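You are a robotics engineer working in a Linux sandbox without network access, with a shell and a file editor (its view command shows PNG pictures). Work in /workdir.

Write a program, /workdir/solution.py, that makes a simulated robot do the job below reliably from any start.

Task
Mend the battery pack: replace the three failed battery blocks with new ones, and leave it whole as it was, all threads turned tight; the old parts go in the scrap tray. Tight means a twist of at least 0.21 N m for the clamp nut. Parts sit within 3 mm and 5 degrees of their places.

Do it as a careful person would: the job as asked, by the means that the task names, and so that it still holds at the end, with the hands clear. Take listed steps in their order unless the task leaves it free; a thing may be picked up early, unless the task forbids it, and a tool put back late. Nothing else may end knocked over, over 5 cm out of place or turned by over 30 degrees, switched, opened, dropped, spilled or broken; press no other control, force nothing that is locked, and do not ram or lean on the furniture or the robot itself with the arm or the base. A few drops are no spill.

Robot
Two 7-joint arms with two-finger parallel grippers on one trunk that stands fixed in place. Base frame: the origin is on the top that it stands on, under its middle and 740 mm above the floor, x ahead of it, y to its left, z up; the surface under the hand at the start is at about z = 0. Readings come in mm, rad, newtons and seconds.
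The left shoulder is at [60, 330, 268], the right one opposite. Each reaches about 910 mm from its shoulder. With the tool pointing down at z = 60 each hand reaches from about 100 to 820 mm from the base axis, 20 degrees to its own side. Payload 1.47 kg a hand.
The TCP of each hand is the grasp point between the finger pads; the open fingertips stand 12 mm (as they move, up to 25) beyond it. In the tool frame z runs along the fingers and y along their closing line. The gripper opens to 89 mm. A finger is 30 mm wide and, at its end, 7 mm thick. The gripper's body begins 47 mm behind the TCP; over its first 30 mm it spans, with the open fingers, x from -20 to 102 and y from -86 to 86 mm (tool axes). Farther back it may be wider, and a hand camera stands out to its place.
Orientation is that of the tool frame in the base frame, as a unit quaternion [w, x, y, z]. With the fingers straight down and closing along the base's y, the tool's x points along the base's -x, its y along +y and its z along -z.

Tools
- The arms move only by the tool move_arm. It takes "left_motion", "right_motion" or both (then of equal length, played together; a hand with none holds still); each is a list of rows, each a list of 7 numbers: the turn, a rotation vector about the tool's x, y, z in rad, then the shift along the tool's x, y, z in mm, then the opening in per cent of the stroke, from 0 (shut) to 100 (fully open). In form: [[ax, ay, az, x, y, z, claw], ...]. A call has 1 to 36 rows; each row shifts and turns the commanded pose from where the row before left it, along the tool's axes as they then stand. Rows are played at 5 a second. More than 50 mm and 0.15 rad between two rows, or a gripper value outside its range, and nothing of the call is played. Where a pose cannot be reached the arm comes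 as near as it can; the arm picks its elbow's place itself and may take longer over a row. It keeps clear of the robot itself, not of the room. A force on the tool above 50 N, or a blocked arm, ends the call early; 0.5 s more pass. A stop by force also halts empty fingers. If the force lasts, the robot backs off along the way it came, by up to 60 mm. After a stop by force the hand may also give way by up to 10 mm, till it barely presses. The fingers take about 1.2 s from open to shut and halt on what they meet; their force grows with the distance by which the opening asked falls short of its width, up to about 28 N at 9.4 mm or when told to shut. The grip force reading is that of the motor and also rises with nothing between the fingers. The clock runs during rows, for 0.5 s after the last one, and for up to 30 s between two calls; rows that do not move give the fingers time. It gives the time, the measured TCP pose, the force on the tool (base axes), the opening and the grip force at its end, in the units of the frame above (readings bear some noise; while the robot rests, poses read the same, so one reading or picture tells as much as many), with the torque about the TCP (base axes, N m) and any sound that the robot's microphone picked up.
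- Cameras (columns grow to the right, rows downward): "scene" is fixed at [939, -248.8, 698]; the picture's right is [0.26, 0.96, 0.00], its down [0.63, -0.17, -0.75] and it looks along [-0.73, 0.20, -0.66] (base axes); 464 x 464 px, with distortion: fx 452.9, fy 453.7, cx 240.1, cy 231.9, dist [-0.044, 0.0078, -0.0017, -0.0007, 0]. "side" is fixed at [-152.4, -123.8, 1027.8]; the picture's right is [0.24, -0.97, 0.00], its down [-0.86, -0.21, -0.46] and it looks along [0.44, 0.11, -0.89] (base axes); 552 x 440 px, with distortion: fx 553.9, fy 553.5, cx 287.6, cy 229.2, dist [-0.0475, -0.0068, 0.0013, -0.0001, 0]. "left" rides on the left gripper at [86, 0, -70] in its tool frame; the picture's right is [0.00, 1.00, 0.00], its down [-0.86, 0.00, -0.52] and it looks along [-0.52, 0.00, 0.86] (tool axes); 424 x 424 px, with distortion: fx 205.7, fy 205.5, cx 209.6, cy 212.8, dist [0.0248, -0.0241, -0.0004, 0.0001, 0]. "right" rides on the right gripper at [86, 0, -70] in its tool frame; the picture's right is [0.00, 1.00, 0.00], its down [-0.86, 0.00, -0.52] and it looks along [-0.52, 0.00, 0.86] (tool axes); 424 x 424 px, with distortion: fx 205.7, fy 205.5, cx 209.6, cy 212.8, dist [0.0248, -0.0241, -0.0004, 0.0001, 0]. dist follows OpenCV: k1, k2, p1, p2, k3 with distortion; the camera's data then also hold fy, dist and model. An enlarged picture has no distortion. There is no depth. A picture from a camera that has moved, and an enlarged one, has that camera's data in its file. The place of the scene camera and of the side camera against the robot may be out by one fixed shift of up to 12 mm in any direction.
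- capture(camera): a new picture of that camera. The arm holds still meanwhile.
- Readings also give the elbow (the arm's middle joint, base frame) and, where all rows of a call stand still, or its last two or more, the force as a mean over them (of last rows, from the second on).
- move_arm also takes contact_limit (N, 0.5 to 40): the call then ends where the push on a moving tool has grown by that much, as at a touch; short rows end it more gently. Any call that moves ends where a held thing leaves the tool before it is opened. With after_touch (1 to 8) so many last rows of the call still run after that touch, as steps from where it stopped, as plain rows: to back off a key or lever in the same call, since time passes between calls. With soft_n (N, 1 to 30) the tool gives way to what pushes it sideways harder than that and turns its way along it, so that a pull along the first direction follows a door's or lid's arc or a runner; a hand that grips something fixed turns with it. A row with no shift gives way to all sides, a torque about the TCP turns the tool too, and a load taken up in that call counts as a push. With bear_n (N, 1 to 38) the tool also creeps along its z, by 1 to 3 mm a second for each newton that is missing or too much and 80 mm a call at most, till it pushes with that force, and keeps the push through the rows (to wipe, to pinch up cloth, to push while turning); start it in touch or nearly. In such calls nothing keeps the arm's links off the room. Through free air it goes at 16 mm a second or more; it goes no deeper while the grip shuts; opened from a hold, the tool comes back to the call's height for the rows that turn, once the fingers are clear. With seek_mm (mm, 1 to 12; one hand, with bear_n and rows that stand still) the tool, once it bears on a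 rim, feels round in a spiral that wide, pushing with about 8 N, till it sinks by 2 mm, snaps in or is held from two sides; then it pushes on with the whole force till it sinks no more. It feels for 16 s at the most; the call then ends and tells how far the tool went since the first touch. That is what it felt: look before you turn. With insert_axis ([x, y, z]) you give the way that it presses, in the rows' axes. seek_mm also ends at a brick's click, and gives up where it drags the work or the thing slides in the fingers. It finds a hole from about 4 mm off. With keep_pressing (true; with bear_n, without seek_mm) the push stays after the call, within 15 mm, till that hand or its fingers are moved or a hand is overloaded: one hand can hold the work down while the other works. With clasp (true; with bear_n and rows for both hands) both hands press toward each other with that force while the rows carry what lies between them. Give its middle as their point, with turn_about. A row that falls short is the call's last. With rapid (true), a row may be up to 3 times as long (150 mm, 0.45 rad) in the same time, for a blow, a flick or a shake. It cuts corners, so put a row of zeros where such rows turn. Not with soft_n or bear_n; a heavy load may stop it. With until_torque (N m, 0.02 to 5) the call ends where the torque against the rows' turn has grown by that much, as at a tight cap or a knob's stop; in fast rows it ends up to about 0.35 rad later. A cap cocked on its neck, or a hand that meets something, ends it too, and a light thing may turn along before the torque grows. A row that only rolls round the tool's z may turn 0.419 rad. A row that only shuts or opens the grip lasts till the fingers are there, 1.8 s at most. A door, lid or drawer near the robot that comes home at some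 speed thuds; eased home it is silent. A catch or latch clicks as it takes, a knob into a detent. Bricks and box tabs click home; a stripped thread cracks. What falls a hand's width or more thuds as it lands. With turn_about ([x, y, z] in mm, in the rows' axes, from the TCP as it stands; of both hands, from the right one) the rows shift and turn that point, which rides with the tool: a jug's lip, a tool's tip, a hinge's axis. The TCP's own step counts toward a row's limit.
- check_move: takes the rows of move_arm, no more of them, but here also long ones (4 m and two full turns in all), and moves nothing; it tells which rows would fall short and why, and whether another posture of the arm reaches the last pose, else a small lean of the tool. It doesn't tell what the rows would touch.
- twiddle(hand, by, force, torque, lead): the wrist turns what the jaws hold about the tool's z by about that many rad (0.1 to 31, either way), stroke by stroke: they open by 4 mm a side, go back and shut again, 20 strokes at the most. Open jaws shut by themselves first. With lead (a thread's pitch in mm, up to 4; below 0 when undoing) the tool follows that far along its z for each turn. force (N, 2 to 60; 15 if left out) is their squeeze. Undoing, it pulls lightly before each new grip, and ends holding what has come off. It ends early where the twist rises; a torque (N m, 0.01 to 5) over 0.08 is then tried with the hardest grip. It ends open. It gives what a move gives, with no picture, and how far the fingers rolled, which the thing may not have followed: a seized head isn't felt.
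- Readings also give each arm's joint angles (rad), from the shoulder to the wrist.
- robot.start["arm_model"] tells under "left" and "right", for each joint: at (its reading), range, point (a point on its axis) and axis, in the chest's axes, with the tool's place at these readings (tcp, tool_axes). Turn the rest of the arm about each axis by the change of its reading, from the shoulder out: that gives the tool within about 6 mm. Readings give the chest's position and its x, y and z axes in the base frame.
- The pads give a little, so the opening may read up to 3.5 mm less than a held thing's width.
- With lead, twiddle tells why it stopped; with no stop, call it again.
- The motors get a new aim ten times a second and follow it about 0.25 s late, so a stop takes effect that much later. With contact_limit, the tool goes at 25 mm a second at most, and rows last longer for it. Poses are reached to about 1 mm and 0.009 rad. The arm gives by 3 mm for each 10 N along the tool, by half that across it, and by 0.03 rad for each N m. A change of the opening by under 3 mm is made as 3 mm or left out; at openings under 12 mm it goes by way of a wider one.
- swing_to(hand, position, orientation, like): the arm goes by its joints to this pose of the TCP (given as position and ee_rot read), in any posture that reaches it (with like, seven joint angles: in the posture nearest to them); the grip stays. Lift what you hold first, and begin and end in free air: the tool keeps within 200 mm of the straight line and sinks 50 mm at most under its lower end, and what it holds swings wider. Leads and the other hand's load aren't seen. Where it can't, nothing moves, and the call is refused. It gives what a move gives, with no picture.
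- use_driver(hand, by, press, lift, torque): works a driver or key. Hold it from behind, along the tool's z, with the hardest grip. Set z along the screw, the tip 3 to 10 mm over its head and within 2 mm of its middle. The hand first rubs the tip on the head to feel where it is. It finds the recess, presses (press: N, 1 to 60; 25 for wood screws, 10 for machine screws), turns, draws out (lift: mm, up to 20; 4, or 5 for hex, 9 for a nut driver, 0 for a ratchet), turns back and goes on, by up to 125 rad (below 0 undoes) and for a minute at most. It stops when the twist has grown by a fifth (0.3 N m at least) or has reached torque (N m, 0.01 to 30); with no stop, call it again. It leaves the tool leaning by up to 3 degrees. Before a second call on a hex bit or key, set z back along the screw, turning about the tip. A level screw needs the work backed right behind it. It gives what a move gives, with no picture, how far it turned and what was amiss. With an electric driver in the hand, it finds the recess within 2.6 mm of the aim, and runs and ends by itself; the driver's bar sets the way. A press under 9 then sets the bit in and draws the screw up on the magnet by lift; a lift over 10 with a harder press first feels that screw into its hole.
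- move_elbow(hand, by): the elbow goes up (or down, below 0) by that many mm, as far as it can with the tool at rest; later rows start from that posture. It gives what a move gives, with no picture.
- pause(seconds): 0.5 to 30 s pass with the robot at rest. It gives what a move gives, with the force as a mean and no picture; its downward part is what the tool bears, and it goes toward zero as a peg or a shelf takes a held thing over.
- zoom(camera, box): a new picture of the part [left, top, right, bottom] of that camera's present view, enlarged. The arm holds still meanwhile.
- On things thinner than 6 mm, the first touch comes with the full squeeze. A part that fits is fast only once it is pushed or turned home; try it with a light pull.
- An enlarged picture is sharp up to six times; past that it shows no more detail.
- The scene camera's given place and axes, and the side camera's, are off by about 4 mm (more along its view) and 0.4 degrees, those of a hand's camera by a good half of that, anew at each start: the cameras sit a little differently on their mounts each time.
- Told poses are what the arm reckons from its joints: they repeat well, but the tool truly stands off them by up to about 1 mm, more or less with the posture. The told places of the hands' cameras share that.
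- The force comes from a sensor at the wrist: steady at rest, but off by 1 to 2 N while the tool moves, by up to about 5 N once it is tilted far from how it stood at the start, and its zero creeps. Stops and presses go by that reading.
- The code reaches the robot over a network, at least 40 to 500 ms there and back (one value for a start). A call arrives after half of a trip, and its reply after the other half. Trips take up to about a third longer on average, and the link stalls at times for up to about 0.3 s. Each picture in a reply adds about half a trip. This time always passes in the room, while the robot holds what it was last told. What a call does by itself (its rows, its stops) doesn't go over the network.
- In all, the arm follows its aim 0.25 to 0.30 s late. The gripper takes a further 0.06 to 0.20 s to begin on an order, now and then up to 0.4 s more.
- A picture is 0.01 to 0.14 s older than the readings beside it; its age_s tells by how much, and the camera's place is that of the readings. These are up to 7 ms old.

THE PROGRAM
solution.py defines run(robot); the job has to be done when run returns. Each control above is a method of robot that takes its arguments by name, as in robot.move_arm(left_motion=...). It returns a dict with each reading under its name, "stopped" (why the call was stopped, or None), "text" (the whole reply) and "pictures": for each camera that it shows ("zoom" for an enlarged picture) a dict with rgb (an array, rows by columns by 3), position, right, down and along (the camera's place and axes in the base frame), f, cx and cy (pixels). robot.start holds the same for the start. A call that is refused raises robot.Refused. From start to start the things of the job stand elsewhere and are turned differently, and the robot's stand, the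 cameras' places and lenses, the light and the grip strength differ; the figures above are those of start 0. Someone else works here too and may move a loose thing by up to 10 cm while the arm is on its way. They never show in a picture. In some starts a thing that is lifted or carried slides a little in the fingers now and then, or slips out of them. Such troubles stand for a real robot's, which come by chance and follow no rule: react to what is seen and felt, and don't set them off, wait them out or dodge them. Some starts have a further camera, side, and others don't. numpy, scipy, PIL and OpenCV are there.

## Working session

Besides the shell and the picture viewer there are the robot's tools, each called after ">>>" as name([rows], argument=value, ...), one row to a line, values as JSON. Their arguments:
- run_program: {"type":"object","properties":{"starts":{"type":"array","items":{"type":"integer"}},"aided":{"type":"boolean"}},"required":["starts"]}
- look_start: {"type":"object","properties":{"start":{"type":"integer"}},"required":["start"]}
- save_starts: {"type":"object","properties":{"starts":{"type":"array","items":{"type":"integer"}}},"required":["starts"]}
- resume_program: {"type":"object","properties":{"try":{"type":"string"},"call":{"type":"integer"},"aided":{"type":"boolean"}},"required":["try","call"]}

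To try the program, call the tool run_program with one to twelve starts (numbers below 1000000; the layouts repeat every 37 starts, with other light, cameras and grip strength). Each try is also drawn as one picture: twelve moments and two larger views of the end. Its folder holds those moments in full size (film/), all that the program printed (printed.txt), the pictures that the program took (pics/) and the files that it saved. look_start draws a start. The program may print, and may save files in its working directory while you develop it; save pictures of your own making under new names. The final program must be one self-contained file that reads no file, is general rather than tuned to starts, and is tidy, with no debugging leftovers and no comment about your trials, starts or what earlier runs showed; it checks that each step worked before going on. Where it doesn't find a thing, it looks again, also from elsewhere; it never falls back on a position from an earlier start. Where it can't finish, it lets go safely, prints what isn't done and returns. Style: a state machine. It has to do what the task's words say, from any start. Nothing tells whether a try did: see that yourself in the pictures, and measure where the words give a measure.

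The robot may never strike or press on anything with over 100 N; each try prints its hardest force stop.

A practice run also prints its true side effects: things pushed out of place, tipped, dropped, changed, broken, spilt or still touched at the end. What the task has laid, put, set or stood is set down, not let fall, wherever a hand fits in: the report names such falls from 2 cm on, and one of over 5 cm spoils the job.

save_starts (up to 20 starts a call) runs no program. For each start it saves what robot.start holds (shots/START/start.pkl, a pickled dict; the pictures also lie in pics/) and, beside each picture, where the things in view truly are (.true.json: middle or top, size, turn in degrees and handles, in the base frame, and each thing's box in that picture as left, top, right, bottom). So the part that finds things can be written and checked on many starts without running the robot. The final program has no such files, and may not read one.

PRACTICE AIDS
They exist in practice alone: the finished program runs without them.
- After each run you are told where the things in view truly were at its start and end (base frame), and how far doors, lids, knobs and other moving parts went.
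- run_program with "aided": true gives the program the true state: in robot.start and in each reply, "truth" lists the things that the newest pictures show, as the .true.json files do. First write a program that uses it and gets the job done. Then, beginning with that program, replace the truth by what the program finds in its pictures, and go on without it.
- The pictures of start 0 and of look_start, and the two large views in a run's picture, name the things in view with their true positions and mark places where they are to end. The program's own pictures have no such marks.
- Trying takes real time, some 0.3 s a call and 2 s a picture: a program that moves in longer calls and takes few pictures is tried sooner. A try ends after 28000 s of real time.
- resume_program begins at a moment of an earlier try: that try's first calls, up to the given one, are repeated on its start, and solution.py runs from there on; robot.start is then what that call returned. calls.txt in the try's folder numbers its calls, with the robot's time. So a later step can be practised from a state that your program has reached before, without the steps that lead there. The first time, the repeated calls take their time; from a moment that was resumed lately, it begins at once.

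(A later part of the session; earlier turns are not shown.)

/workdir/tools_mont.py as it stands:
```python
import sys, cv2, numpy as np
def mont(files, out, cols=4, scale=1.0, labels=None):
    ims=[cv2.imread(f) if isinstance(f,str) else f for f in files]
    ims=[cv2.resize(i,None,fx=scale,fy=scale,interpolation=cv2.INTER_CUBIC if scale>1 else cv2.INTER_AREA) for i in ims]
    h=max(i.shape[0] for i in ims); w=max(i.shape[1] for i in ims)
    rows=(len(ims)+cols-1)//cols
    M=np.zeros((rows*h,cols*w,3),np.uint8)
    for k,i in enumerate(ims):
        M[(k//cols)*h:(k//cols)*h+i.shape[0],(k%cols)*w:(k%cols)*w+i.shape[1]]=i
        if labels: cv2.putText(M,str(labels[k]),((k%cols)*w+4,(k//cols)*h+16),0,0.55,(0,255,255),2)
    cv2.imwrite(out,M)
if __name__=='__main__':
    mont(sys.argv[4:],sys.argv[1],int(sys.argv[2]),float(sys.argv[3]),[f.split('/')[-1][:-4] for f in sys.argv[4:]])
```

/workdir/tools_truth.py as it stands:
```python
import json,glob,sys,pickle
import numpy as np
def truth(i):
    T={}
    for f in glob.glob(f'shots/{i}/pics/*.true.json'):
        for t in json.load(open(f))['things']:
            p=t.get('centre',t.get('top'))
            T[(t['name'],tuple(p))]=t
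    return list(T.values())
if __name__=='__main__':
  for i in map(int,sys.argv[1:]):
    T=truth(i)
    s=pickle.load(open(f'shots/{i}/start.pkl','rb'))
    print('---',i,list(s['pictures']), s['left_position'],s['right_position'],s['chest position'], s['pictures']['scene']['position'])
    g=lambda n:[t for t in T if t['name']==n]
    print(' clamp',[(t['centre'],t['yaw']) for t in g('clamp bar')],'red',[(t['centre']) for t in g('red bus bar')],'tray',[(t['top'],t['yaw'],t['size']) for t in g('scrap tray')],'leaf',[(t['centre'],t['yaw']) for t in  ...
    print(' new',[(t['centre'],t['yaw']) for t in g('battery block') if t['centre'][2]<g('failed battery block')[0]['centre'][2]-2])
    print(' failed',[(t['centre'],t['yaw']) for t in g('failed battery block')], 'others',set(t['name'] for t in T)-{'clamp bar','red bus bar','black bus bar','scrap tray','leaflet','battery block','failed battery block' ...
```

```bash
cd /workdir; sed -i "s/\[(t\['top'\],t\['yaw'\],t\['size'\]) for t in g('scrap tray')\]/[(t.get('top',t.get('centre')),t['yaw'],t['size']) for t in g('scrap tray')]/" tools_truth.py; python3 tools_truth.py $(seq 3 19); grep -o '{"name": "battery cradle[^}]*}' shots/1/pics/*.true.json; grep -o '{"name": "scrap[^}]*}' shots/3/pics/*.true.json
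```

```text
--- 3 ['scene', 'right', 'left', 'side'] [442.4, 134.2, 256.7] [434.1, -330.5, 256.9] [-0.0, -0.1, 268.1] [  -5.7 -586.1  828.6]
 clamp [([365.0, -10.0, 80.0], -90.0)] red [[403.0, -10.0, 84.0]] tray [([345.0, -340.0, 4.0], -90.0, [192.0, 232.0]), ([345.0, -340.0, 20.0], -90.0, [200.0, 240.0, 40.0])] leaf []
 new [([489.0, 30.0, 33.0], -147.0), ([456.0, 393.0, 33.0], -165.0), ([183.0, 342.0, 33.0], -129.0)]
 failed [([365.0, 95.0, 39.0], -90.0), ([365.0, 11.0, 39.0], -90.0), ([365.0, -115.0, 39.0], -90.0)] others set()
--- 4 ['scene', 'right', 'left', 'side'] [382.0, 86.1, 299.8] [475.9, -318.6, 268.3] [-0.0, 0.1, 267.9] [ 878.3 -421.4  855.5]
 clamp [([365.0, -60.0, 80.0], -90.0)] red [[403.0, -60.0, 84.0]] tray [([345.0, -390.0, 4.0], -90.0, [192.0, 232.0]), ([345.0, -390.0, 20.0], -90.0, [200.0, 240.0, 40.0])] leaf []
 new [([375.0, 395.0, 33.0], 133.0), ([246.0, 299.0, 33.0], -96.0), ([327.0, 202.0, 33.0], 150.0)]
 failed [([365.0, 45.0, 39.0], -90.0), ([365.0, -39.0, 39.0], -90.0), ([365.0, -165.0, 39.0], -90.0)] others set()
--- 5 ['scene', 'right', 'left', 'side'] [395.4, 240.9, 288.1] [384.4, -73.2, 293.5] [-0.1, -0.1, 267.9] [-29.3 456.3 887.5]
 clamp [([315.0, 40.0, 80.0], -90.0)] red [[353.0, 40.0, 84.0]] tray [([295.0, -290.0, 4.0], -90.0, [192.0, 232.0])] leaf [([587.0, -61.0, 133.0], -92.0)]
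 new [([438.0, 322.0, 33.0], -31.0), ([344.0, 234.0, 33.0], 85.0), ([76.0, 107.0, 33.0], -121.0)]
 failed [([315.0, 145.0, 39.0], -90.0), ([315.0, 61.0, 39.0], -90.0), ([315.0, -65.0, 39.0], -90.0)] others set()
--- 6 ['scene', 'right', 'left', 'side'] [423.0, 187.2, 288.4] [374.9, -113.4, 323.6] [-0.1, -0.0, 268.0] [ 917.  -186.5  818.1]
 clamp [([315.0, -10.0, 80.0], -90.0)] red [[353.0, -10.0, 84.0]] tray [([295.0, -340.0, 4.0], -90.0, [192.0, 232.0])] leaf [([570.0, -138.0, 133.0], -92.0)]
 new [([206.0, 418.0, 33.0], 12.0), ([375.0, 430.0, 33.0], -125.0), ([263.0, 273.0, 33.0], -154.0)]
 failed [([315.0, 95.0, 39.0], -90.0), ([315.0, 11.0, 39.0], -90.0), ([315.0, -115.0, 39.0], -90.0)] others set()
--- 7 ['scene', 'right', 'left', 'side'] [324.8, 218.1, 365.6] [441.2, -138.5, 285.7] [0.0, -0.1, 267.8] [930.4 -67.5 884.6]
 clamp [([315.0, 40.0, 80.0], -90.0)] red [[353.0, 40.0, 84.0]] tray [([295.0, -290.0, 4.0], -90.0, [192.0, 232.0])] leaf [([587.0, -44.0, 133.0], -91.0)]
 new [([300.0, 260.0, 33.0], -126.0), ([410.0, 550.0, 33.0], -71.0), ([433.0, 233.0, 33.0], 163.0)]
 failed [([315.0, 145.0, 39.0], -90.0), ([315.0, 61.0, 39.0], -90.0), ([315.0, -65.0, 39.0], -90.0)] others set()
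--- 8 ['scene', 'right', 'left', 'side'] [453.8, 92.0, 267.6] [356.7, -161.1, 318.8] [0.1, -0.1, 267.7] [ 914.4 -286.   849.6]
 clamp [([365.0, -60.0, 80.0], -90.0)] red [[403.0, -60.0, 84.0]] tray [([345.0, -390.0, 4.0], -90.0, [192.0, 232.0])] leaf [([556.0, -27.0, 133.0], -90.0)]
 new [([344.0, 248.0, 33.0], 105.0), ([452.0, 353.0, 33.0], -84.0), ([188.0, -4.0, 33.0], 28.0)]
 failed [([365.0, 45.0, 39.0], -90.0), ([365.0, -39.0, 39.0], -90.0), ([365.0, -165.0, 39.0], -90.0)] others set()
--- 9 ['scene', 'right', 'left', 'side'] [385.1, 256.5, 302.2] [376.2, -108.9, 330.3] [-0.0, -0.1, 268.0] [ 778.8 -428.4  827.4]
 clamp [([365.0, 40.0, 80.0], -90.0)] red [[403.0, 40.0, 84.0]] tray [([345.0, -290.0, 4.0], -90.0, [192.0, 232.0])] leaf []
 new [([497.0, 324.0, 33.0], -132.0), ([487.0, 214.0, 33.0], -156.0), ([362.0, 364.0, 33.0], 176.0)]
 failed [([365.0, 145.0, 39.0], -90.0), ([365.0, 61.0, 39.0], -90.0), ([365.0, -65.0, 39.0], -90.0)] others {'battery cradle'}
--- 10 ['scene', 'right', 'left', 'side'] [462.0, 34.9, 236.3] [465.8, -356.5, 292.8] [0.0, -0.1, 267.9] [ 888.8 -398.4  750.7]
 clamp [([365.0, -60.0, 80.0], -90.0)] red [[403.0, -60.0, 84.0]] tray [([345.0, -390.0, 4.0], -90.0, [192.0, 232.0])] leaf [([538.0, 31.0, 133.0], -89.0)]
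 new [([133.0, 215.0, 33.0], 156.0), ([206.0, -63.0, 33.0], 153.0), ([360.0, 253.0, 33.0], -24.0)]
 failed [([365.0, 45.0, 39.0], -90.0), ([365.0, -39.0, 39.0], -90.0), ([365.0, -165.0, 39.0], -90.0)] others set()
--- 11 ['scene', 'right', 'left', 'side'] [387.5, 253.6, 295.5] [449.9, -105.4, 267.4] [-0.1, 0.1, 267.9] [ 935.2 -177.7  770.5]
 clamp [([365.0, 90.0, 80.0], -90.0)] red [[403.0, 90.0, 84.0]] tray [([345.0, -240.0, 4.0], -90.0, [192.0, 232.0]), ([345.0, -240.0, 20.0], -90.0, [200.0, 240.0, 40.0])] leaf []
 new [([225.0, 169.0, 33.0], -10.0), ([412.0, 418.0, 33.0], 1.0), ([474.0, 194.0, 33.0], 167.0)]
 failed [([365.0, 195.0, 39.0], -90.0), ([365.0, 111.0, 39.0], -90.0), ([365.0, -15.0, 39.0], -90.0)] others set()
--- 12 ['scene', 'right', 'left', 'side'] [354.4, 166.7, 351.0] [363.8, -145.1, 316.3] [0.0, 0.0, 267.9] [573.7 459.3 862.5]
 clamp [([315.0, 40.0, 80.0], -90.0)] red [[353.0, 40.0, 84.0]] tray [([295.0, -290.0, 4.0], -90.0, [192.0, 232.0]), ([295.0, -290.0, 20.0], -90.0, [200.0, 240.0, 40.0])] leaf []
 new [([195.0, 310.0, 33.0], -27.0), ([86.0, 124.0, 33.0], -156.0), ([380.0, 272.0, 33.0], -78.0)]
 failed [([315.0, 145.0, 39.0], -90.0), ([315.0, 61.0, 39.0], -90.0), ([315.0, -65.0, 39.0], -90.0)] others set()
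--- 13 ['scene', 'right', 'left', 'side'] [524.5, 82.6, 366.4] [345.3, -184.8, 335.6] [-0.1, 0.0, 268.0] [ 648.7 -602.2  857. ]
 clamp [([365.0, -60.0, 80.0], -90.0)] red [[403.0, -60.0, 84.0]] tray [([345.0, -390.0, 4.0], -90.0, [192.0, 232.0])] leaf [([584.0, -3.0, 133.0], -79.0)]
 new [([221.0, 169.0, 33.0], 5.0), ([329.0, 225.0, 33.0], 164.0), ([412.0, 318.0, 33.0], 16.0)]
 failed [([365.0, 45.0, 39.0], -90.0), ([365.0, -39.0, 39.0], -90.0), ([365.0, -165.0, 39.0], -90.0)] others set()
--- 14 ['scene', 'right', 'left', 'side'] [369.0, 131.0, 323.0] [441.8, -137.3, 283.6] [0.2, 0.1, 268.0] [ 900.7 -336.   815. ]
 clamp [([365.0, -10.0, 80.0], -90.0)] red [[403.0, -10.0, 84.0]] tray [([345.0, -340.0, 4.0], -90.0, [192.0, 232.0])] leaf []
 new [([356.0, 336.0, 33.0], 40.0), ([478.0, 286.0, 33.0], -4.0), ([224.0, 260.0, 33.0], -143.0)]
 failed [([365.0, 95.0, 39.0], -90.0), ([365.0, 11.0, 39.0], -90.0), ([365.0, -115.0, 39.0], -90.0)] others {'battery cradle'}
--- 15 ['scene', 'right', 'left', 'side'] [420.0, 193.2, 264.5] [380.8, -91.0, 299.1] [-0.1, 0.1, 268.0] [ 912.4 -404.2  748.2]
 clamp [([365.0, 40.0, 80.0], -90.0)] red [[403.0, 40.0, 84.0]] tray [([345.0, -290.0, 4.0], -90.0, [192.0, 232.0])] leaf []
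 new [([406.0, 282.0, 33.0], -166.0), ([273.0, 297.0, 33.0], -78.0), ([223.0, 432.0, 33.0], -52.0)]
 failed [([365.0, 145.0, 39.0], -90.0), ([365.0, 61.0, 39.0], -90.0), ([365.0, -65.0, 39.0], -90.0)] others {'battery cradle'}
--- 16 ['scene', 'right', 'left', 'side'] [461.3, 239.9, 296.9] [357.9, -159.5, 344.4] [-0.0, 0.2, 268.0] [-216.1 -447.8  877.9]
 clamp [([365.0, 40.0, 80.0], -90.0)] red [[403.0, 40.0, 84.0]] tray [([345.0, -290.0, 4.0], -90.0, [192.0, 232.0])] leaf [([642.0, 38.0, 133.0], -89.0)]
 new [([200.0, 12.0, 33.0], -85.0), ([335.0, 297.0, 33.0], -133.0), ([384.0, 503.0, 33.0], -168.0)]
 failed [([365.0, 145.0, 39.0], -90.0), ([365.0, 61.0, 39.0], -90.0), ([365.0, -65.0, 39.0], -90.0)] others set()
--- 17 ['scene', 'right', 'left', 'side'] [354.3, 167.4, 342.7] [362.0, -149.6, 318.6] [-0.0, -0.0, 267.9] [585.  600.9 792.8]
 clamp [([315.0, 40.0, 80.0], -90.0)] red [[353.0, 40.0, 84.0]] tray [([295.0, -290.0, 4.0], -90.0, [192.0, 232.0])] leaf [([582.0, -54.0, 133.0], -94.0)]
 new [([116.0, 60.0, 33.0], 158.0), ([405.0, 273.0, 33.0], 40.0), ([445.0, 385.0, 33.0], 70.0)]
 failed [([315.0, 145.0, 39.0], -90.0), ([315.0, 61.0, 39.0], -90.0), ([315.0, -65.0, 39.0], -90.0)] others set()
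--- 18 ['scene', 'right', 'left', 'side'] [389.7, 42.0, 313.8] [428.8, -342.4, 284.7] [0.0, 0.1, 268.0] [ 970.  -333.4  751.8]
 clamp [([315.0, -110.0, 80.0], -90.0)] red [[353.0, -110.0, 84.0]] tray [([295.0, -440.0, 4.0], -90.0, [192.0, 232.0])] leaf [([542.0, -197.0, 133.0], -94.0)]
 new [([255.0, 217.0, 33.0], 130.0), ([367.0, 154.0, 33.0], -145.0), ([478.0, 292.0, 33.0], 130.0)]
 failed [([315.0, -5.0, 39.0], -90.0), ([315.0, -89.0, 39.0], -90.0), ([315.0, -215.0, 39.0], -90.0)] others set()
--- 19 ['scene', 'right', 'left', 'side'] [376.1, 108.1, 320.7] [407.8, -218.8, 307.3] [0.1, 0.0, 268.0] [1007.5 -339.9  705.7]
 clamp [([365.0, -10.0, 80.0], -90.0)] red [[403.0, -10.0, 84.0]] tray [([345.0, -340.0, 4.0], -90.0, [192.0, 232.0])] leaf []
 new [([468.0, 202.0, 33.0], 128.0), ([130.0, 220.0, 33.0], -7.0), ([448.0, 353.0, 33.0], -31.0)]
 failed [([365.0, 95.0, 39.0], -90.0), ([365.0, 11.0, 39.0], -90.0), ([365.0, -115.0, 39.0], -90.0)] others {'battery cradle'}
shots/1/pics/000_left.true.json:{"name": "battery cradle", "centre": [365.0, 40.0, 43.0], "size": [312.0, 116.0, 86.0], "yaw": -90.0, "tilt": 0, "foot_top_z": [0.0, 86.0], "box": [-35, 72, 190, 167]}
shots/1/pics/000_right.true.json:{"name": "battery cradle", "centre": [365.0, 40.0, 43.0], "size": [312.0, 116.0, 86.0], "yaw": -90.0, "tilt": 0, "foot_top_z": [0.0, 86.0], "box": [192, 95, 409, 170]}
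shots/1/pics/000_scene.true.json:{"name": "battery cradle", "centre": [365.0, 40.0, 43.0], "size": [312.0, 116.0, 86.0], "yaw": -90.0, "tilt": 0, "foot_top_z": [0.0, 86.0], "box": [181, 174, 330, 300]}
shots/1/pics/000_side.true.json:{"name": "battery cradle", "centre": [365.0, 40.0, 43.0], "size": [312.0, 116.0, 86.0], "yaw": -90.0, "tilt": 0, "foot_top_z": [0.0, 86.0], "box": [167, 188, 304, 310]}
shots/3/pics/000_left.true.json:{"name": "scrap tray", "top": [345.0, -340.0, 4.0], "size": [192.0, 232.0], "yaw": -90.0}
shots/3/pics/000_left.true.json:{"name": "scrap tray", "centre": [345.0, -340.0, 20.0], "size": [200.0, 240.0, 40.0], "yaw": -90.0, "tilt": 0, "foot_top_z": [0.0, 40.0], "box": [-35, 142, -22, 169]}
shots/3/pics/000_right.true.json:{"name": "scrap tray", "top": [345.0, -340.0, 4.0], "size": [192.0, 232.0], "yaw": -90.0}
shots/3/pics/000_right.true.json:{"name": "scrap tray", "centre": [345.0, -340.0, 20.0], "size": [200.0, 240.0, 40.0], "yaw": -90.0, "tilt": 0, "foot_top_z": [0.0, 40.0], "box": [95, -30, 307, 179]}
shots/3/pics/000_scene.true.json:{"name": "scrap tray", "top": [345.0, -340.0, 4.0], "size": [192.0, 232.0], "yaw": -90.0}
shots/3/pics/000_scene.true.json:{"name": "scrap tray", "centre": [345.0, -340.0, 20.0], "size": [200.0, 240.0, 40.0], "yaw": -90.0, "tilt": 0, "foot_top_z": [0.0, 40.0], "box": [246, 277, 423, 458]}
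shots/3/pics/000_side.true.json:{"name": "scrap tray", "top": [345.0, -340.0, 4.0], "size": [192.0, 232.0], "yaw": -90.0}
shots/3/pics/000_side.true.json:{"name": "scrap tray", "centre": [345.0, -340.0, 20.0], "size": [200.0, 240.0, 40.0], "yaw": -90.0, "tilt": 0, "foot_top_z": [0.0, 40.0], "box": [351, 216, 440, 253]}
```

```bash
cd /workdir; python3 -c "
from tools_mont import *
mont([f'shots/{i}/pics/000_scene.png' for i in range(20)],'tmp/m.png',5,0.85,list(range(20)))
"
```

```text
(no output)
```

View /workdir/tmp/m.png

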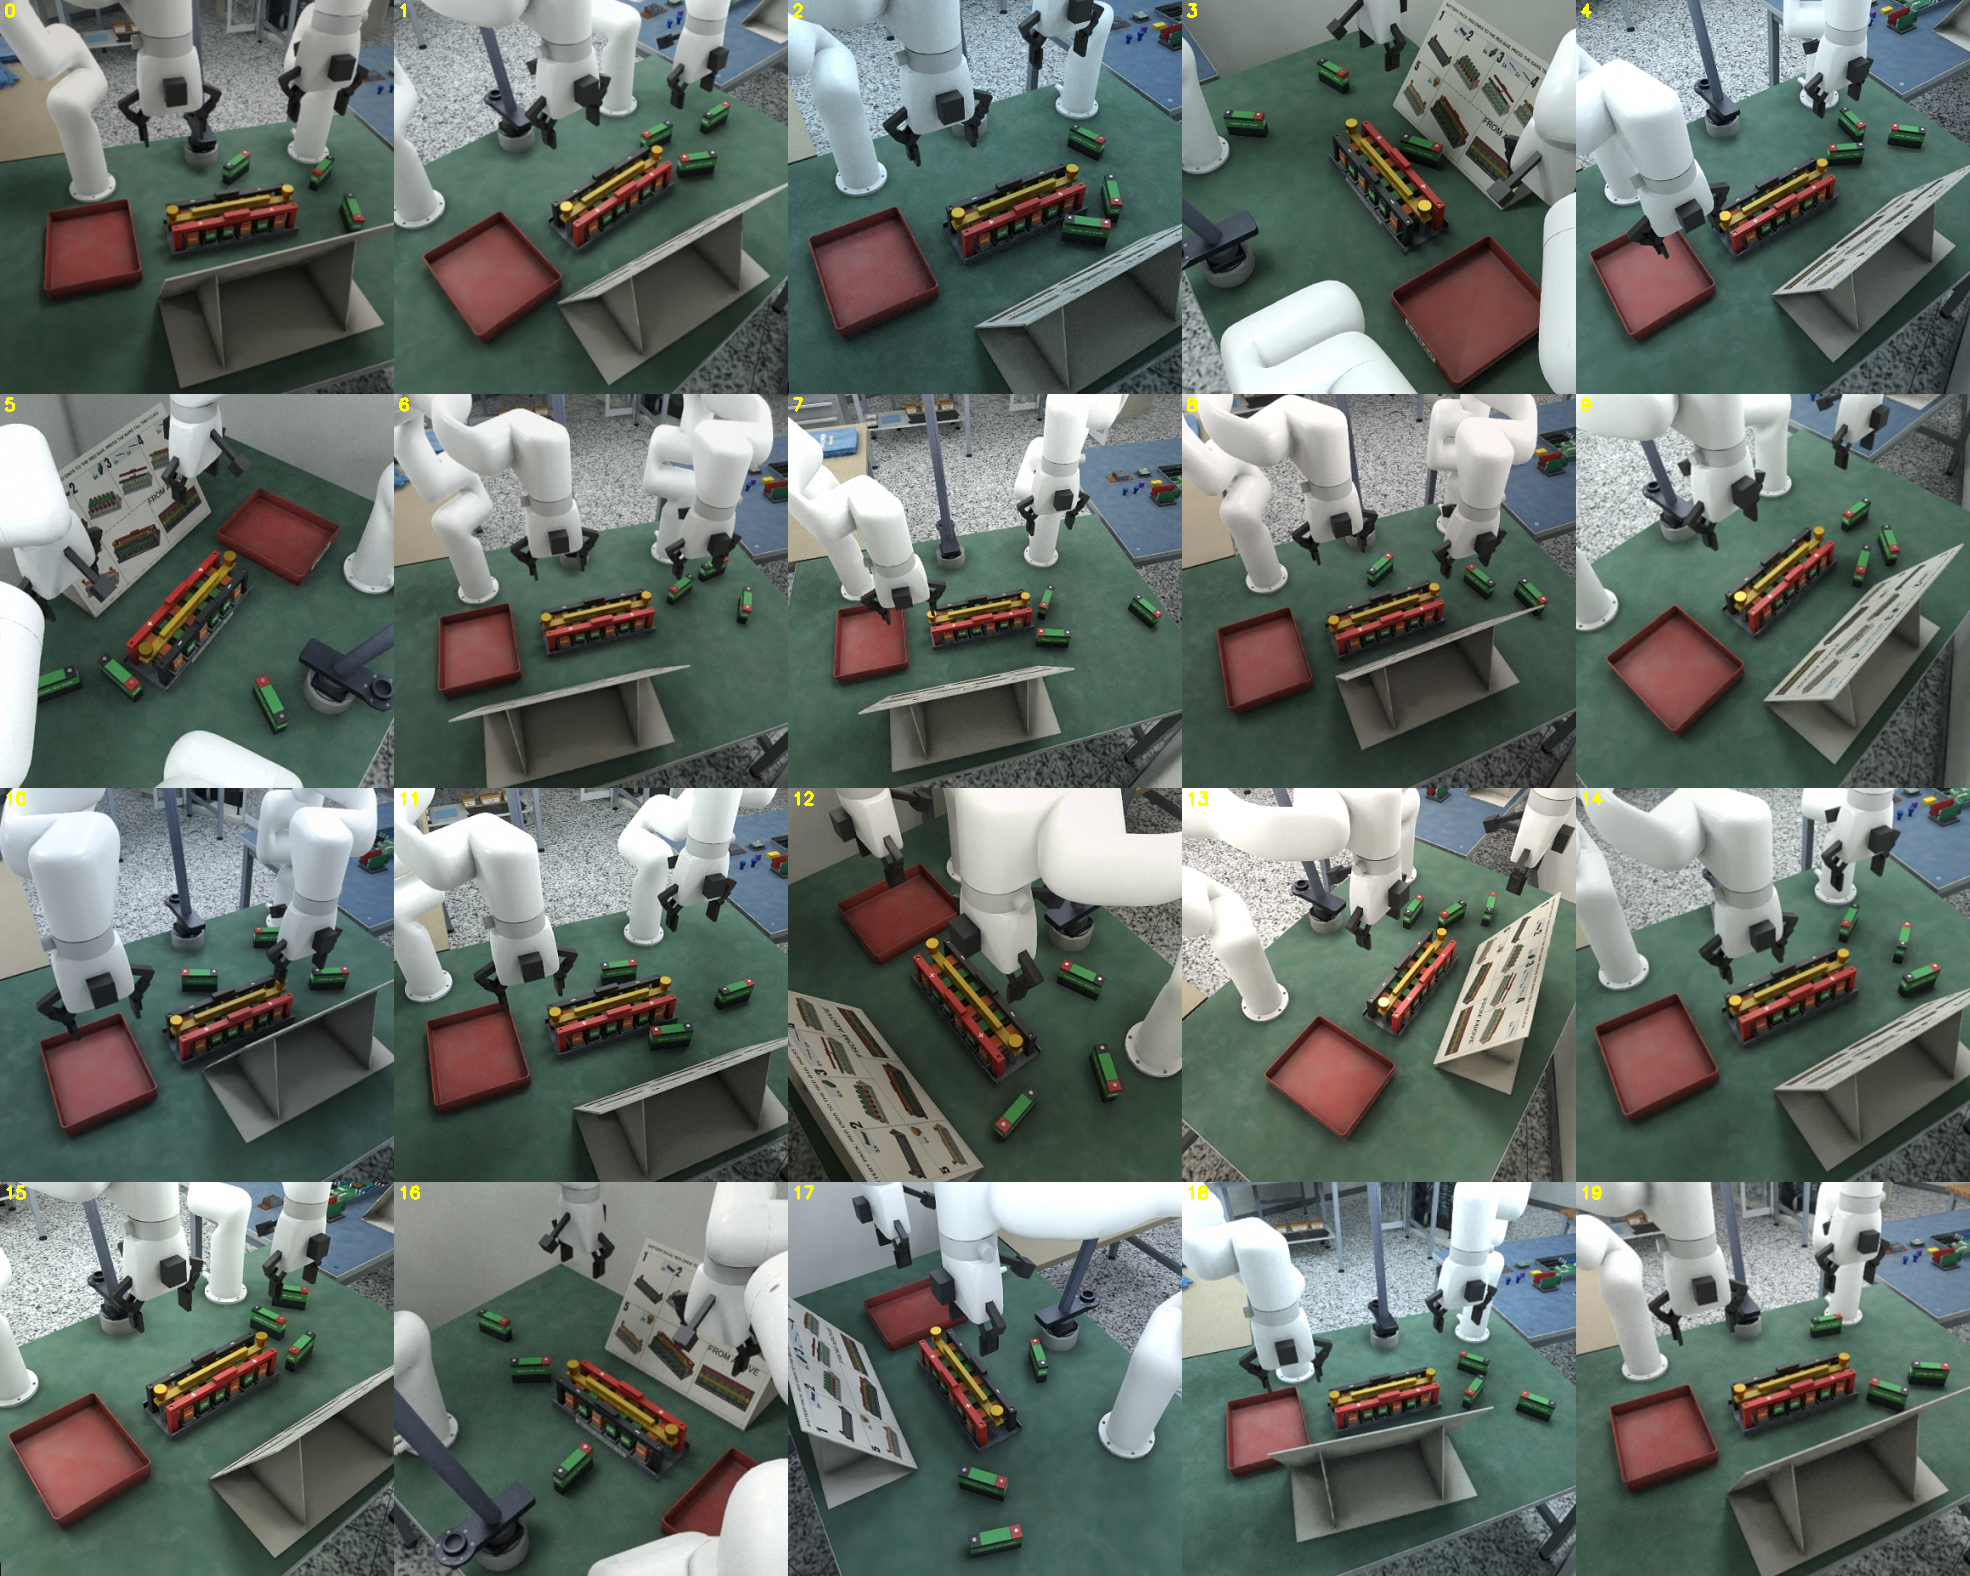

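```bash
cd /workdir; mkdir -p dev; cat > dev/base.py <<'EOF'
import numpy as np, cv2, pickle
from scipy.spatial.transform import Rotation as Rot

def qrot(q): return Rot.from_quat([q[1],q[2],q[3],q[0]]).as_matrix()
def down(yaw=0.0, pitch=0.0):
    """yaw deg about base z; pitch deg about tool y"""
    return Rot.from_euler('z',yaw,degrees=True).as_matrix() @ np.diag([-1.,1,-1]) @ Rot.from_euler('y',pitch,degrees=True).as_matrix()
class B:
    def __init__(s, robot):
        s.r=robot; s.last=dict(robot.start); s.claw={h:min(100,max(0,robot.start[h+'_width']/0.888)) for h in('left','right')}
        s.n=0
    def pose(s,h): return np.array(s.last[h+'_position'],float), qrot(s.last[h+'_ee_rot'])
    def upd(s,r,tag=''):
        s.last.update(r); print('##',tag,r['text'].replace('\n',' | ')); return r
    def rows(s,h,p,R,step=40,rstep=0.14,claw=None):
        p0,R0=s.pose(h)
        if R is None: R=R0
        rv=Rot.from_matrix(R0.T@R).as_rotvec(); d=np.array(p,float)-p0
        n=int(max(1,np.ceil(np.linalg.norm(d)/step),np.ceil(np.linalg.norm(rv)/rstep)))
        if claw is not None: s.claw[h]=claw
        out=[];Rc=R0
        for i in range(n):
            out.append([*(rv/n),*(Rc.T@d/n),s.claw[h]])
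            Rc=Rc@Rot.from_rotvec(rv/n).as_matrix()
        return [[float(x) for x in r] for r in out]
    def go(s,h,p,R=None,step=40,claw=None,hold=0,**kw):
        rows=s.rows(h,p,R,step,claw=claw)+[[0,0,0,0,0,0,s.claw[h]]]*hold
        for i in range(0,len(rows),36):
            r=s.upd(s.r.move_arm(**{h+'_motion':rows[i:i+36]},**kw),f'go {h} {np.round(p,1)}')
        return r
    def grip(s,h,claw):
        s.claw[h]=claw
        return s.upd(s.r.move_arm(**{h+'_motion':[[0,0,0,0,0,0,claw]]*2}),'grip')
    def save(s,pic,name):
        cv2.imwrite(name+'.png',pic['rgb'][:,:,::-1]); pickle.dump(pic,open(name+'.pkl','wb'))
    def cap(s,c,name=None):
        r=s.r.capture(camera=c); p=r['pictures'][c]
        if name: s.save(p,name)
        return p
    def zoom(s,c,box,name=None):
        r=s.r.zoom(camera=c,box=[int(b) for b in box]); p=r['pictures']['zoom']
        if name: s.save(p,name)
        return p
EOF
cat > dev/e1.py <<'EOF'
def run(robot):
    b=B(robot)
    r=robot.capture(camera='left'); print(r.keys(), r['text'])
    b.go('right',[300,-380,330],down(0))
    b.go('left',[330,0,330],down(0,-25))
    p=b.cap('left','a0')
    b.go('left',[350,0,280],down(0,35))
    p=b.cap('left','a1')
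    p=b.zoom('left',[60,20,360,320],'a2'); print({k:(v.shape if k=='rgb' else v) for k,v in p.items()})
    b.go('left',[340,-10,200],down(0,0))
    b.cap('left','a3')
    b.zoom('left',[0,0,212,212],'a4')
    b.zoom('left',[212,0,424,212],'a5')
    b.go('left',[260,-10,170],down(0,0))
    b.cap('left','a6')
    b.zoom('left',[0,60,212,272],'a7')
    b.zoom('left',[212,60,424,272],'a8')
    b.go('left',[315,170,170],down(-90,0))
    b.cap('left','a9')
    b.zoom('left',[110,80,310,280],'a10')
EOF
cat dev/base.py dev/e1.py > solution.py
```

```text
(no output)
```

>>> run_program(starts=[0], aided=true)

```text
start 0: the program ran to its end; ended at 19 s after 18 calls; force stops 0; side effects: none; picture: runs/002_start0/film.png
truly, at the start (base frame, mm): battery block middle [201.0, 297.0, 33.0], turned -143.0 degrees; battery block middle [315.0, 53.0, 39.0], turned -90.0 degrees; battery block middle [116.0, 73.0, 33.0], turned 34.0 degrees; battery block middle [315.0, -31.0, 39.0], turned -90.0 degrees; battery block middle [315.0, -73.0, 39.0], turned -90.0 degrees; battery block middle [374.0, 286.0, 33.0], turned -106.0 degrees; clamp bar middle [315.0, -10.0, 80.0], turned -90.0 degrees; red bus bar middle [353.0, -10.0, 84.0], turned -90.0 degrees; black bus bar middle [277.0, -10.0, 84.0], turned -90.0 degrees; clamp nut middle [315.0, 130.0, 91.0], turned -90.0 degrees; clamp nut middle [315.0, -150.0, 91.0], turned -90.0 degrees; failed battery block middle [315.0, 95.0, 39.0], turned -90.0 degrees; failed battery block middle [315.0, 11.0, 39.0], turned -90.0 degrees; failed battery block middle [315.0, -115.0, 39.0], turned -90.0 degrees; scrap tray top [295.0, -340.0, 4.0], turned -90.0 degrees; leaflet middle [556.0, -5.0, 133.0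], turned -88.0 degrees
truly, at the end (base frame, mm): battery block middle [201.0, 297.0, 33.0], turned -143.0 degrees; battery block middle [315.0, 53.0, 39.0], turned -90.0 degrees; battery block middle [116.0, 73.0, 33.0], turned 34.0 degrees; battery block middle [315.0, -31.0, 39.0], turned -90.0 degrees; battery block middle [315.0, -73.0, 39.0], turned -90.0 degrees; battery block middle [374.0, 286.0, 33.0], turned -106.0 degrees; clamp bar middle [315.0, -10.0, 80.0], turned -90.0 degrees; red bus bar middle [353.0, -10.0, 84.0], turned -90.0 degrees; black bus bar middle [277.0, -10.0, 84.0], turned -90.0 degrees; clamp nut middle [315.0, 130.0, 91.0], turned -90.0 degrees; clamp nut middle [315.0, -150.0, 91.0], turned -90.0 degrees; failed battery block middle [315.0, 95.0, 39.0], turned -90.0 degrees; failed battery block middle [315.0, 11.0, 39.0], turned -90.0 degrees; failed battery block middle [315.0, -115.0, 39.0], turned -90.0 degrees; scrap tray top [295.0, -340.0, 4.0], turned -90.0 degrees; battery cradle middle [315.0, -10.0, 43.0], turned -90.0 degrees
)}
## go left [340 -10 200] clock: 10.3 | left_position: [339.9, -9.9, 199.6] | left_ee_rot: [-0.004, -0.002, 1.0, -0.002] | left_ft_force: [0.1, -0.1, -0.3] | left_ft_torque: [0.02, 0.0, 0.0] | left_width: 88.8 | left_gripper_force: 0.0 | left_joint angles: [1.087, -0.065, -0.206, 2.196, -0.005, 1.012, -2.251] | left_elbow: [85.2, 306.2, 564.2] | right_position: [300.1, -380.5, 329.6] | right_ee_rot: [-0.001, 0.001, 1.0, 0.0] | right_ft_force: [0.1, 0.4, -0.2] | right_ft_torque: [-0.06, 0.02, 0.0] | right_width: 88.8 | right_gripper_force: 0.2 | right_joint angles: [0.78, -1.035, -0.538, 2.368, -0.461, 1.723, -2.73] | right_elbow: [-83.9, -510.1, 456.0] | left joints allow a turn about the tool's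 z of: [0.698, -5.236] | chest position: [0.0, -0.1, 268.0] | chest axes: [[1.0, 0.0, 0.0], [0.0, 1.0, 0.0], [0.0, 0.0, 1.0]]
## go left [260 -10 170] clock: 13.1 | left_position: [259.4, -9.3, 169.4] | left_ee_rot: [0.003, 0.002, 1.0, 0.003] | left_ft_force: [-0.1, 0.1, -0.1] | left_ft_torque: [-0.01, -0.02, 0.01] | left_width: 88.8 | left_gripper_force: 0.1 | left_joint angles: [1.143, -0.178, -0.098, 2.409, -0.031, 0.911, -2.08] | left_elbow: [64.9, 332.2, 566.0] | right_position: [300.1, -380.4, 329.6] | right_ee_rot: [-0.001, 0.001, 1.0, 0.0] | right_ft_force: [0.1, 0.3, -0.1] | right_ft_torque: [-0.04, 0.01, 0.0] | right_width: 88.8 | right_gripper_force: 0.0 | right_joint angles: [0.78, -1.035, -0.536, 2.368, -0.461, 1.723, -2.73] | right_elbow: [-84.2, -510.0, 456.9] | left joints allow a turn about the tool's z of: [1.047, -5.236] | chest position: [0.0, -0.1, 268.0] | chest axes: [[1.0, 0.0, 0.0], [0.0, 1.0, 0.0], [0.0, 0.0, 1.0]]
## go left [315 170 170] clock: 17.7 | left_position: [314.3, 169.1, 168.6] | left_ee_rot: [0.003, 0.707, 0.707, -0.004] | left_ft_force: [0.2, 0.5, -0.1] | left_ft_torque: [-0.06, 0.01, 0.02] | left_width: 88.8 | left_gripper_force: 0.1 | left_joint angles: [2.218, -1.834, -1.0, 2.557, -1.225, 2.089, -3.063] | left_elbow: [269.9, 535.0, 218.9] | right_position: [300.1, -380.3, 329.6] | right_ee_rot: [-0.001, 0.001, 1.0, -0.001] | right_ft_force: [0.3, 0.4, -0.1] | right_ft_torque: [-0.06, 0.04, 0.0] | right_width: 88.8 | right_gripper_force: 0.1 | right_joint angles: [0.78, -1.035, -0.536, 2.368, -0.461, 1.723, -2.73] | right_elbow: [-84.2, -510.0, 456.9] | left joints allow a turn about the tool's z of: [0.0, -6.283] | chest position: [0.0, -0.1, 268.0] | chest axes: [[1.0, -0.0001, 0.0], [0.0001, 1.0, 0.0], [0.0, 0.0, 1.0]]
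```

```bash
cd /workdir; ls -R runs/002_start0 | head -70; cat runs/002_start0/calls.txt; head -c 3500 runs/002_start0/printed.txt
```

```text
runs/002_start0:
a0.pkl
a0.png
a1.pkl
a1.png
a10.pkl
a10.png
a2.pkl
a2.png
a3.pkl
a3.png
a4.pkl
a4.png
a5.pkl
a5.png
a6.pkl
a6.png
a7.pkl
a7.png
a8.pkl
a8.png
a9.pkl
a9.png
calls.txt
film
film.png
pics
printed.txt
solution.py

runs/002_start0/film:
00_0s.png
01_0s.png
02_7s.png
03_7s.png
04_7s.png
05_13s.png
06_13s.png
07_18s.png
08_18s.png
09_18s.png
10_19s.png
11_19s.png

runs/002_start0/pics:
000_left.json
000_left.png
000_right.json
000_right.png
000_scene.json
000_scene.png
000_side.json
000_side.png
001_left.json
001_left.png
004_left.json
004_left.png
007_left.json
007_left.png
008_zoom.json
008_zoom.png
010_left.json
010_left.png
011_zoom.json
011_zoom.png
012_zoom.json
012_zoom.png
015_left.json
015_left.png
016_zoom.json
1 0.2 s capture
2 2.7 s move_arm
3 4.4 s move_arm
4 4.7 s capture
5 7.5 s move_arm
6 7.8 s capture
7 8.3 s zoom
8 10.3 s move_arm
9 10.6 s capture
10 11.0 s zoom
11 11.5 s zoom
12 13.1 s move_arm
13 13.4 s capture
14 13.9 s zoom
15 14.3 s zoom
16 17.7 s move_arm
17 18.0 s capture
18 18.5 s zoom
dict_keys(['stopped', 'text', 'taken', 'truth', 'pictures']) taken
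## go right [ 300 -380  330] clock: 2.7 | left_position: [369.8, 127.1, 343.4] | left_ee_rot: [-0.003, 0.002, 1.0, -0.002] | left_ft_force: [0.0, 0.1, 0.0] | left_ft_torque: [-0.01, 0.0, 0.0] | left_width: 88.8 | left_gripper_force: 0.0 | left_joint angles: [1.061, -0.398, -0.387, 2.068, -0.141, 1.447, -2.428] | left_elbow: [44.0, 400.0, 556.8] | right_position: [300.1, -380.4, 329.7] | right_ee_rot: [-0.001, 0.001, 1.0, 0.0] | right_ft_force: [0.3, 0.2, 0.1] | right_ft_torque: [-0.03, 0.04, 0.0] | right_width: 88.8 | right_gripper_force: 0.0 | right_joint angles: [0.78, -1.035, -0.538, 2.368, -0.461, 1.723, -2.73] | right_elbow: [-84.1, -510.1, 456.0] | right joints allow a turn about the tool's z of: [6.283, -1.571] | chest position: [0.0, -0.1, 268.0] | chest axes: [[1.0, -0.0001, 0.0], [0.0001, 1.0, 0.0], [0.0, 0.0, 1.0]]
## go left [330   0 330] clock: 4.4 | left_position: [329.5, 0.1, 329.6] | left_ee_rot: [0.217, 0.001, 0.976, 0.001] | left_ft_force: [-0.6, -0.8, -0.9] | left_ft_torque: [0.09, -0.14, 0.09] | left_width: 88.8 | left_gripper_force: 0.0 | left_joint angles: [1.087, -0.365, -0.014, 2.21, -0.435, 1.119, -1.913] | left_elbow: [35.0, 380.2, 560.1] | right_position: [300.1, -380.4, 329.6] | right_ee_rot: [-0.001, 0.001, 1.0, -0.001] | right_ft_force: [0.0, 0.2, -0.2] | right_ft_torque: [-0.03, 0.0, 0.0] | right_width: 88.8 | right_gripper_force: 0.1 | right_joint angles: [0.78, -1.035, -0.536, 2.368, -0.461, 1.724, -2.73] | right_elbow: [-84.1, -510.1, 457.0] | left joints allow a turn about the tool's z of: [1.222, -5.934] | chest position: [0.0, -0.1, 268.0] | chest axes: [[1.0, 0.0, 0.0], [0.0, 1.0, 0.0], [0.0, 0.0, 1.0]]
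## go left [350   0 280] clock: 7.5 | left_position: [350.9, -0.2, 280.6] | left_ee_rot: [-0.3, 0.0, 0.954, -0.001] | left_ft_force: [0.8, 1.2, 0.0] | left_ft_torque: [-0.14, 0.1, 0.08] | left_width: 88.8 | left_gripper_force: 0.1 | left_joint angles: [0.916, 0.272, -0.323, 1.585, 0.419, 1.813, -2.567] | left_elbow: [149.8, 240.1, 537.2] | right_position: [300.1, -380.4, 329.6] | right_ee_rot: [-0.001, 0.001, 1.0, -0.001] | right_ft_force: [0.2, 0.5, -0.2] | right_ft_torque: [-0.07, 0.03, 0.0] | right_width: 88.8 | right_gripper_force: 0.1 | right_joint angles: [0.78, -1.035, -0.536, 2.368, -0.461, 1.723, -2.73] | right_elbow: [-84.1, -510.1, 457.0] | left joints allow a turn about the tool's z of: [0.524, -6.283] | chest position: [0.0, -0.1, 268.0] | chest axes: [[1.0, 0.0, 0.0], [0.0, 1.0, 0.0], [0.0, 0.0, 1.0]]
{'position': array([320.9,  -0. , 387.8]), 'right': array([ 0.0018,  1.    , -0.    ]), 'down': array([ 0.9978, -0.0017, -0.0663]), 'along': array([-6.630e-02,  2.000e-04, -9.978e-01]), 'f': 286.6, 'cx': 211.3, 'cy': 273.7, 'age_s': 0.031, 'rgb': (424, 424, 3)}
## go left [340 -10 200] clock: 10.3 | left_position: [339.9, -9.9, 199.6] | left_ee_rot: [-0.004, -0.002, 1.0, -0.002] | left_ft_force: [0.1, -0.1, -0.3] | left_ft_torque: [0.02, 0.0, 0.0] | left_width: 88.8 | left_gripper_force: 0.0 | left_joint angles: [1.087, -0.065, -0.206, 2.196, -0.005, 1.012, -2.251] | left_elbow: [85.2, 306.2, 564.2] | right_position: [300.1, -380.5, 329.6] | right_ee_rot: [-0.001, 0.001, 1.0, 0.0] | right_ft_force: [0.1, 0.4, -0.2] | right_ft_torque: [-0.06, 0.02, 0.0] | right_width: 88.8 | right_gripper_force: 0.2 | right_joint angles: [0.78, -1.035, -0.538, 2.368, -0.461, 1.723, -2.73] | right_elbow: [-83.9, -510.1, 456.0] | left joints a
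```

```bash
cd /workdir; python3 -c "
from tools_mont import *
d='runs/002_start0/'
mont([cv2.imread(d+f'a{i}.png')[::-1,::-1].copy() for i in range(11)],'tmp/m.png',4,1.15,list(range(11)))
"
```

```text
(no output)
```

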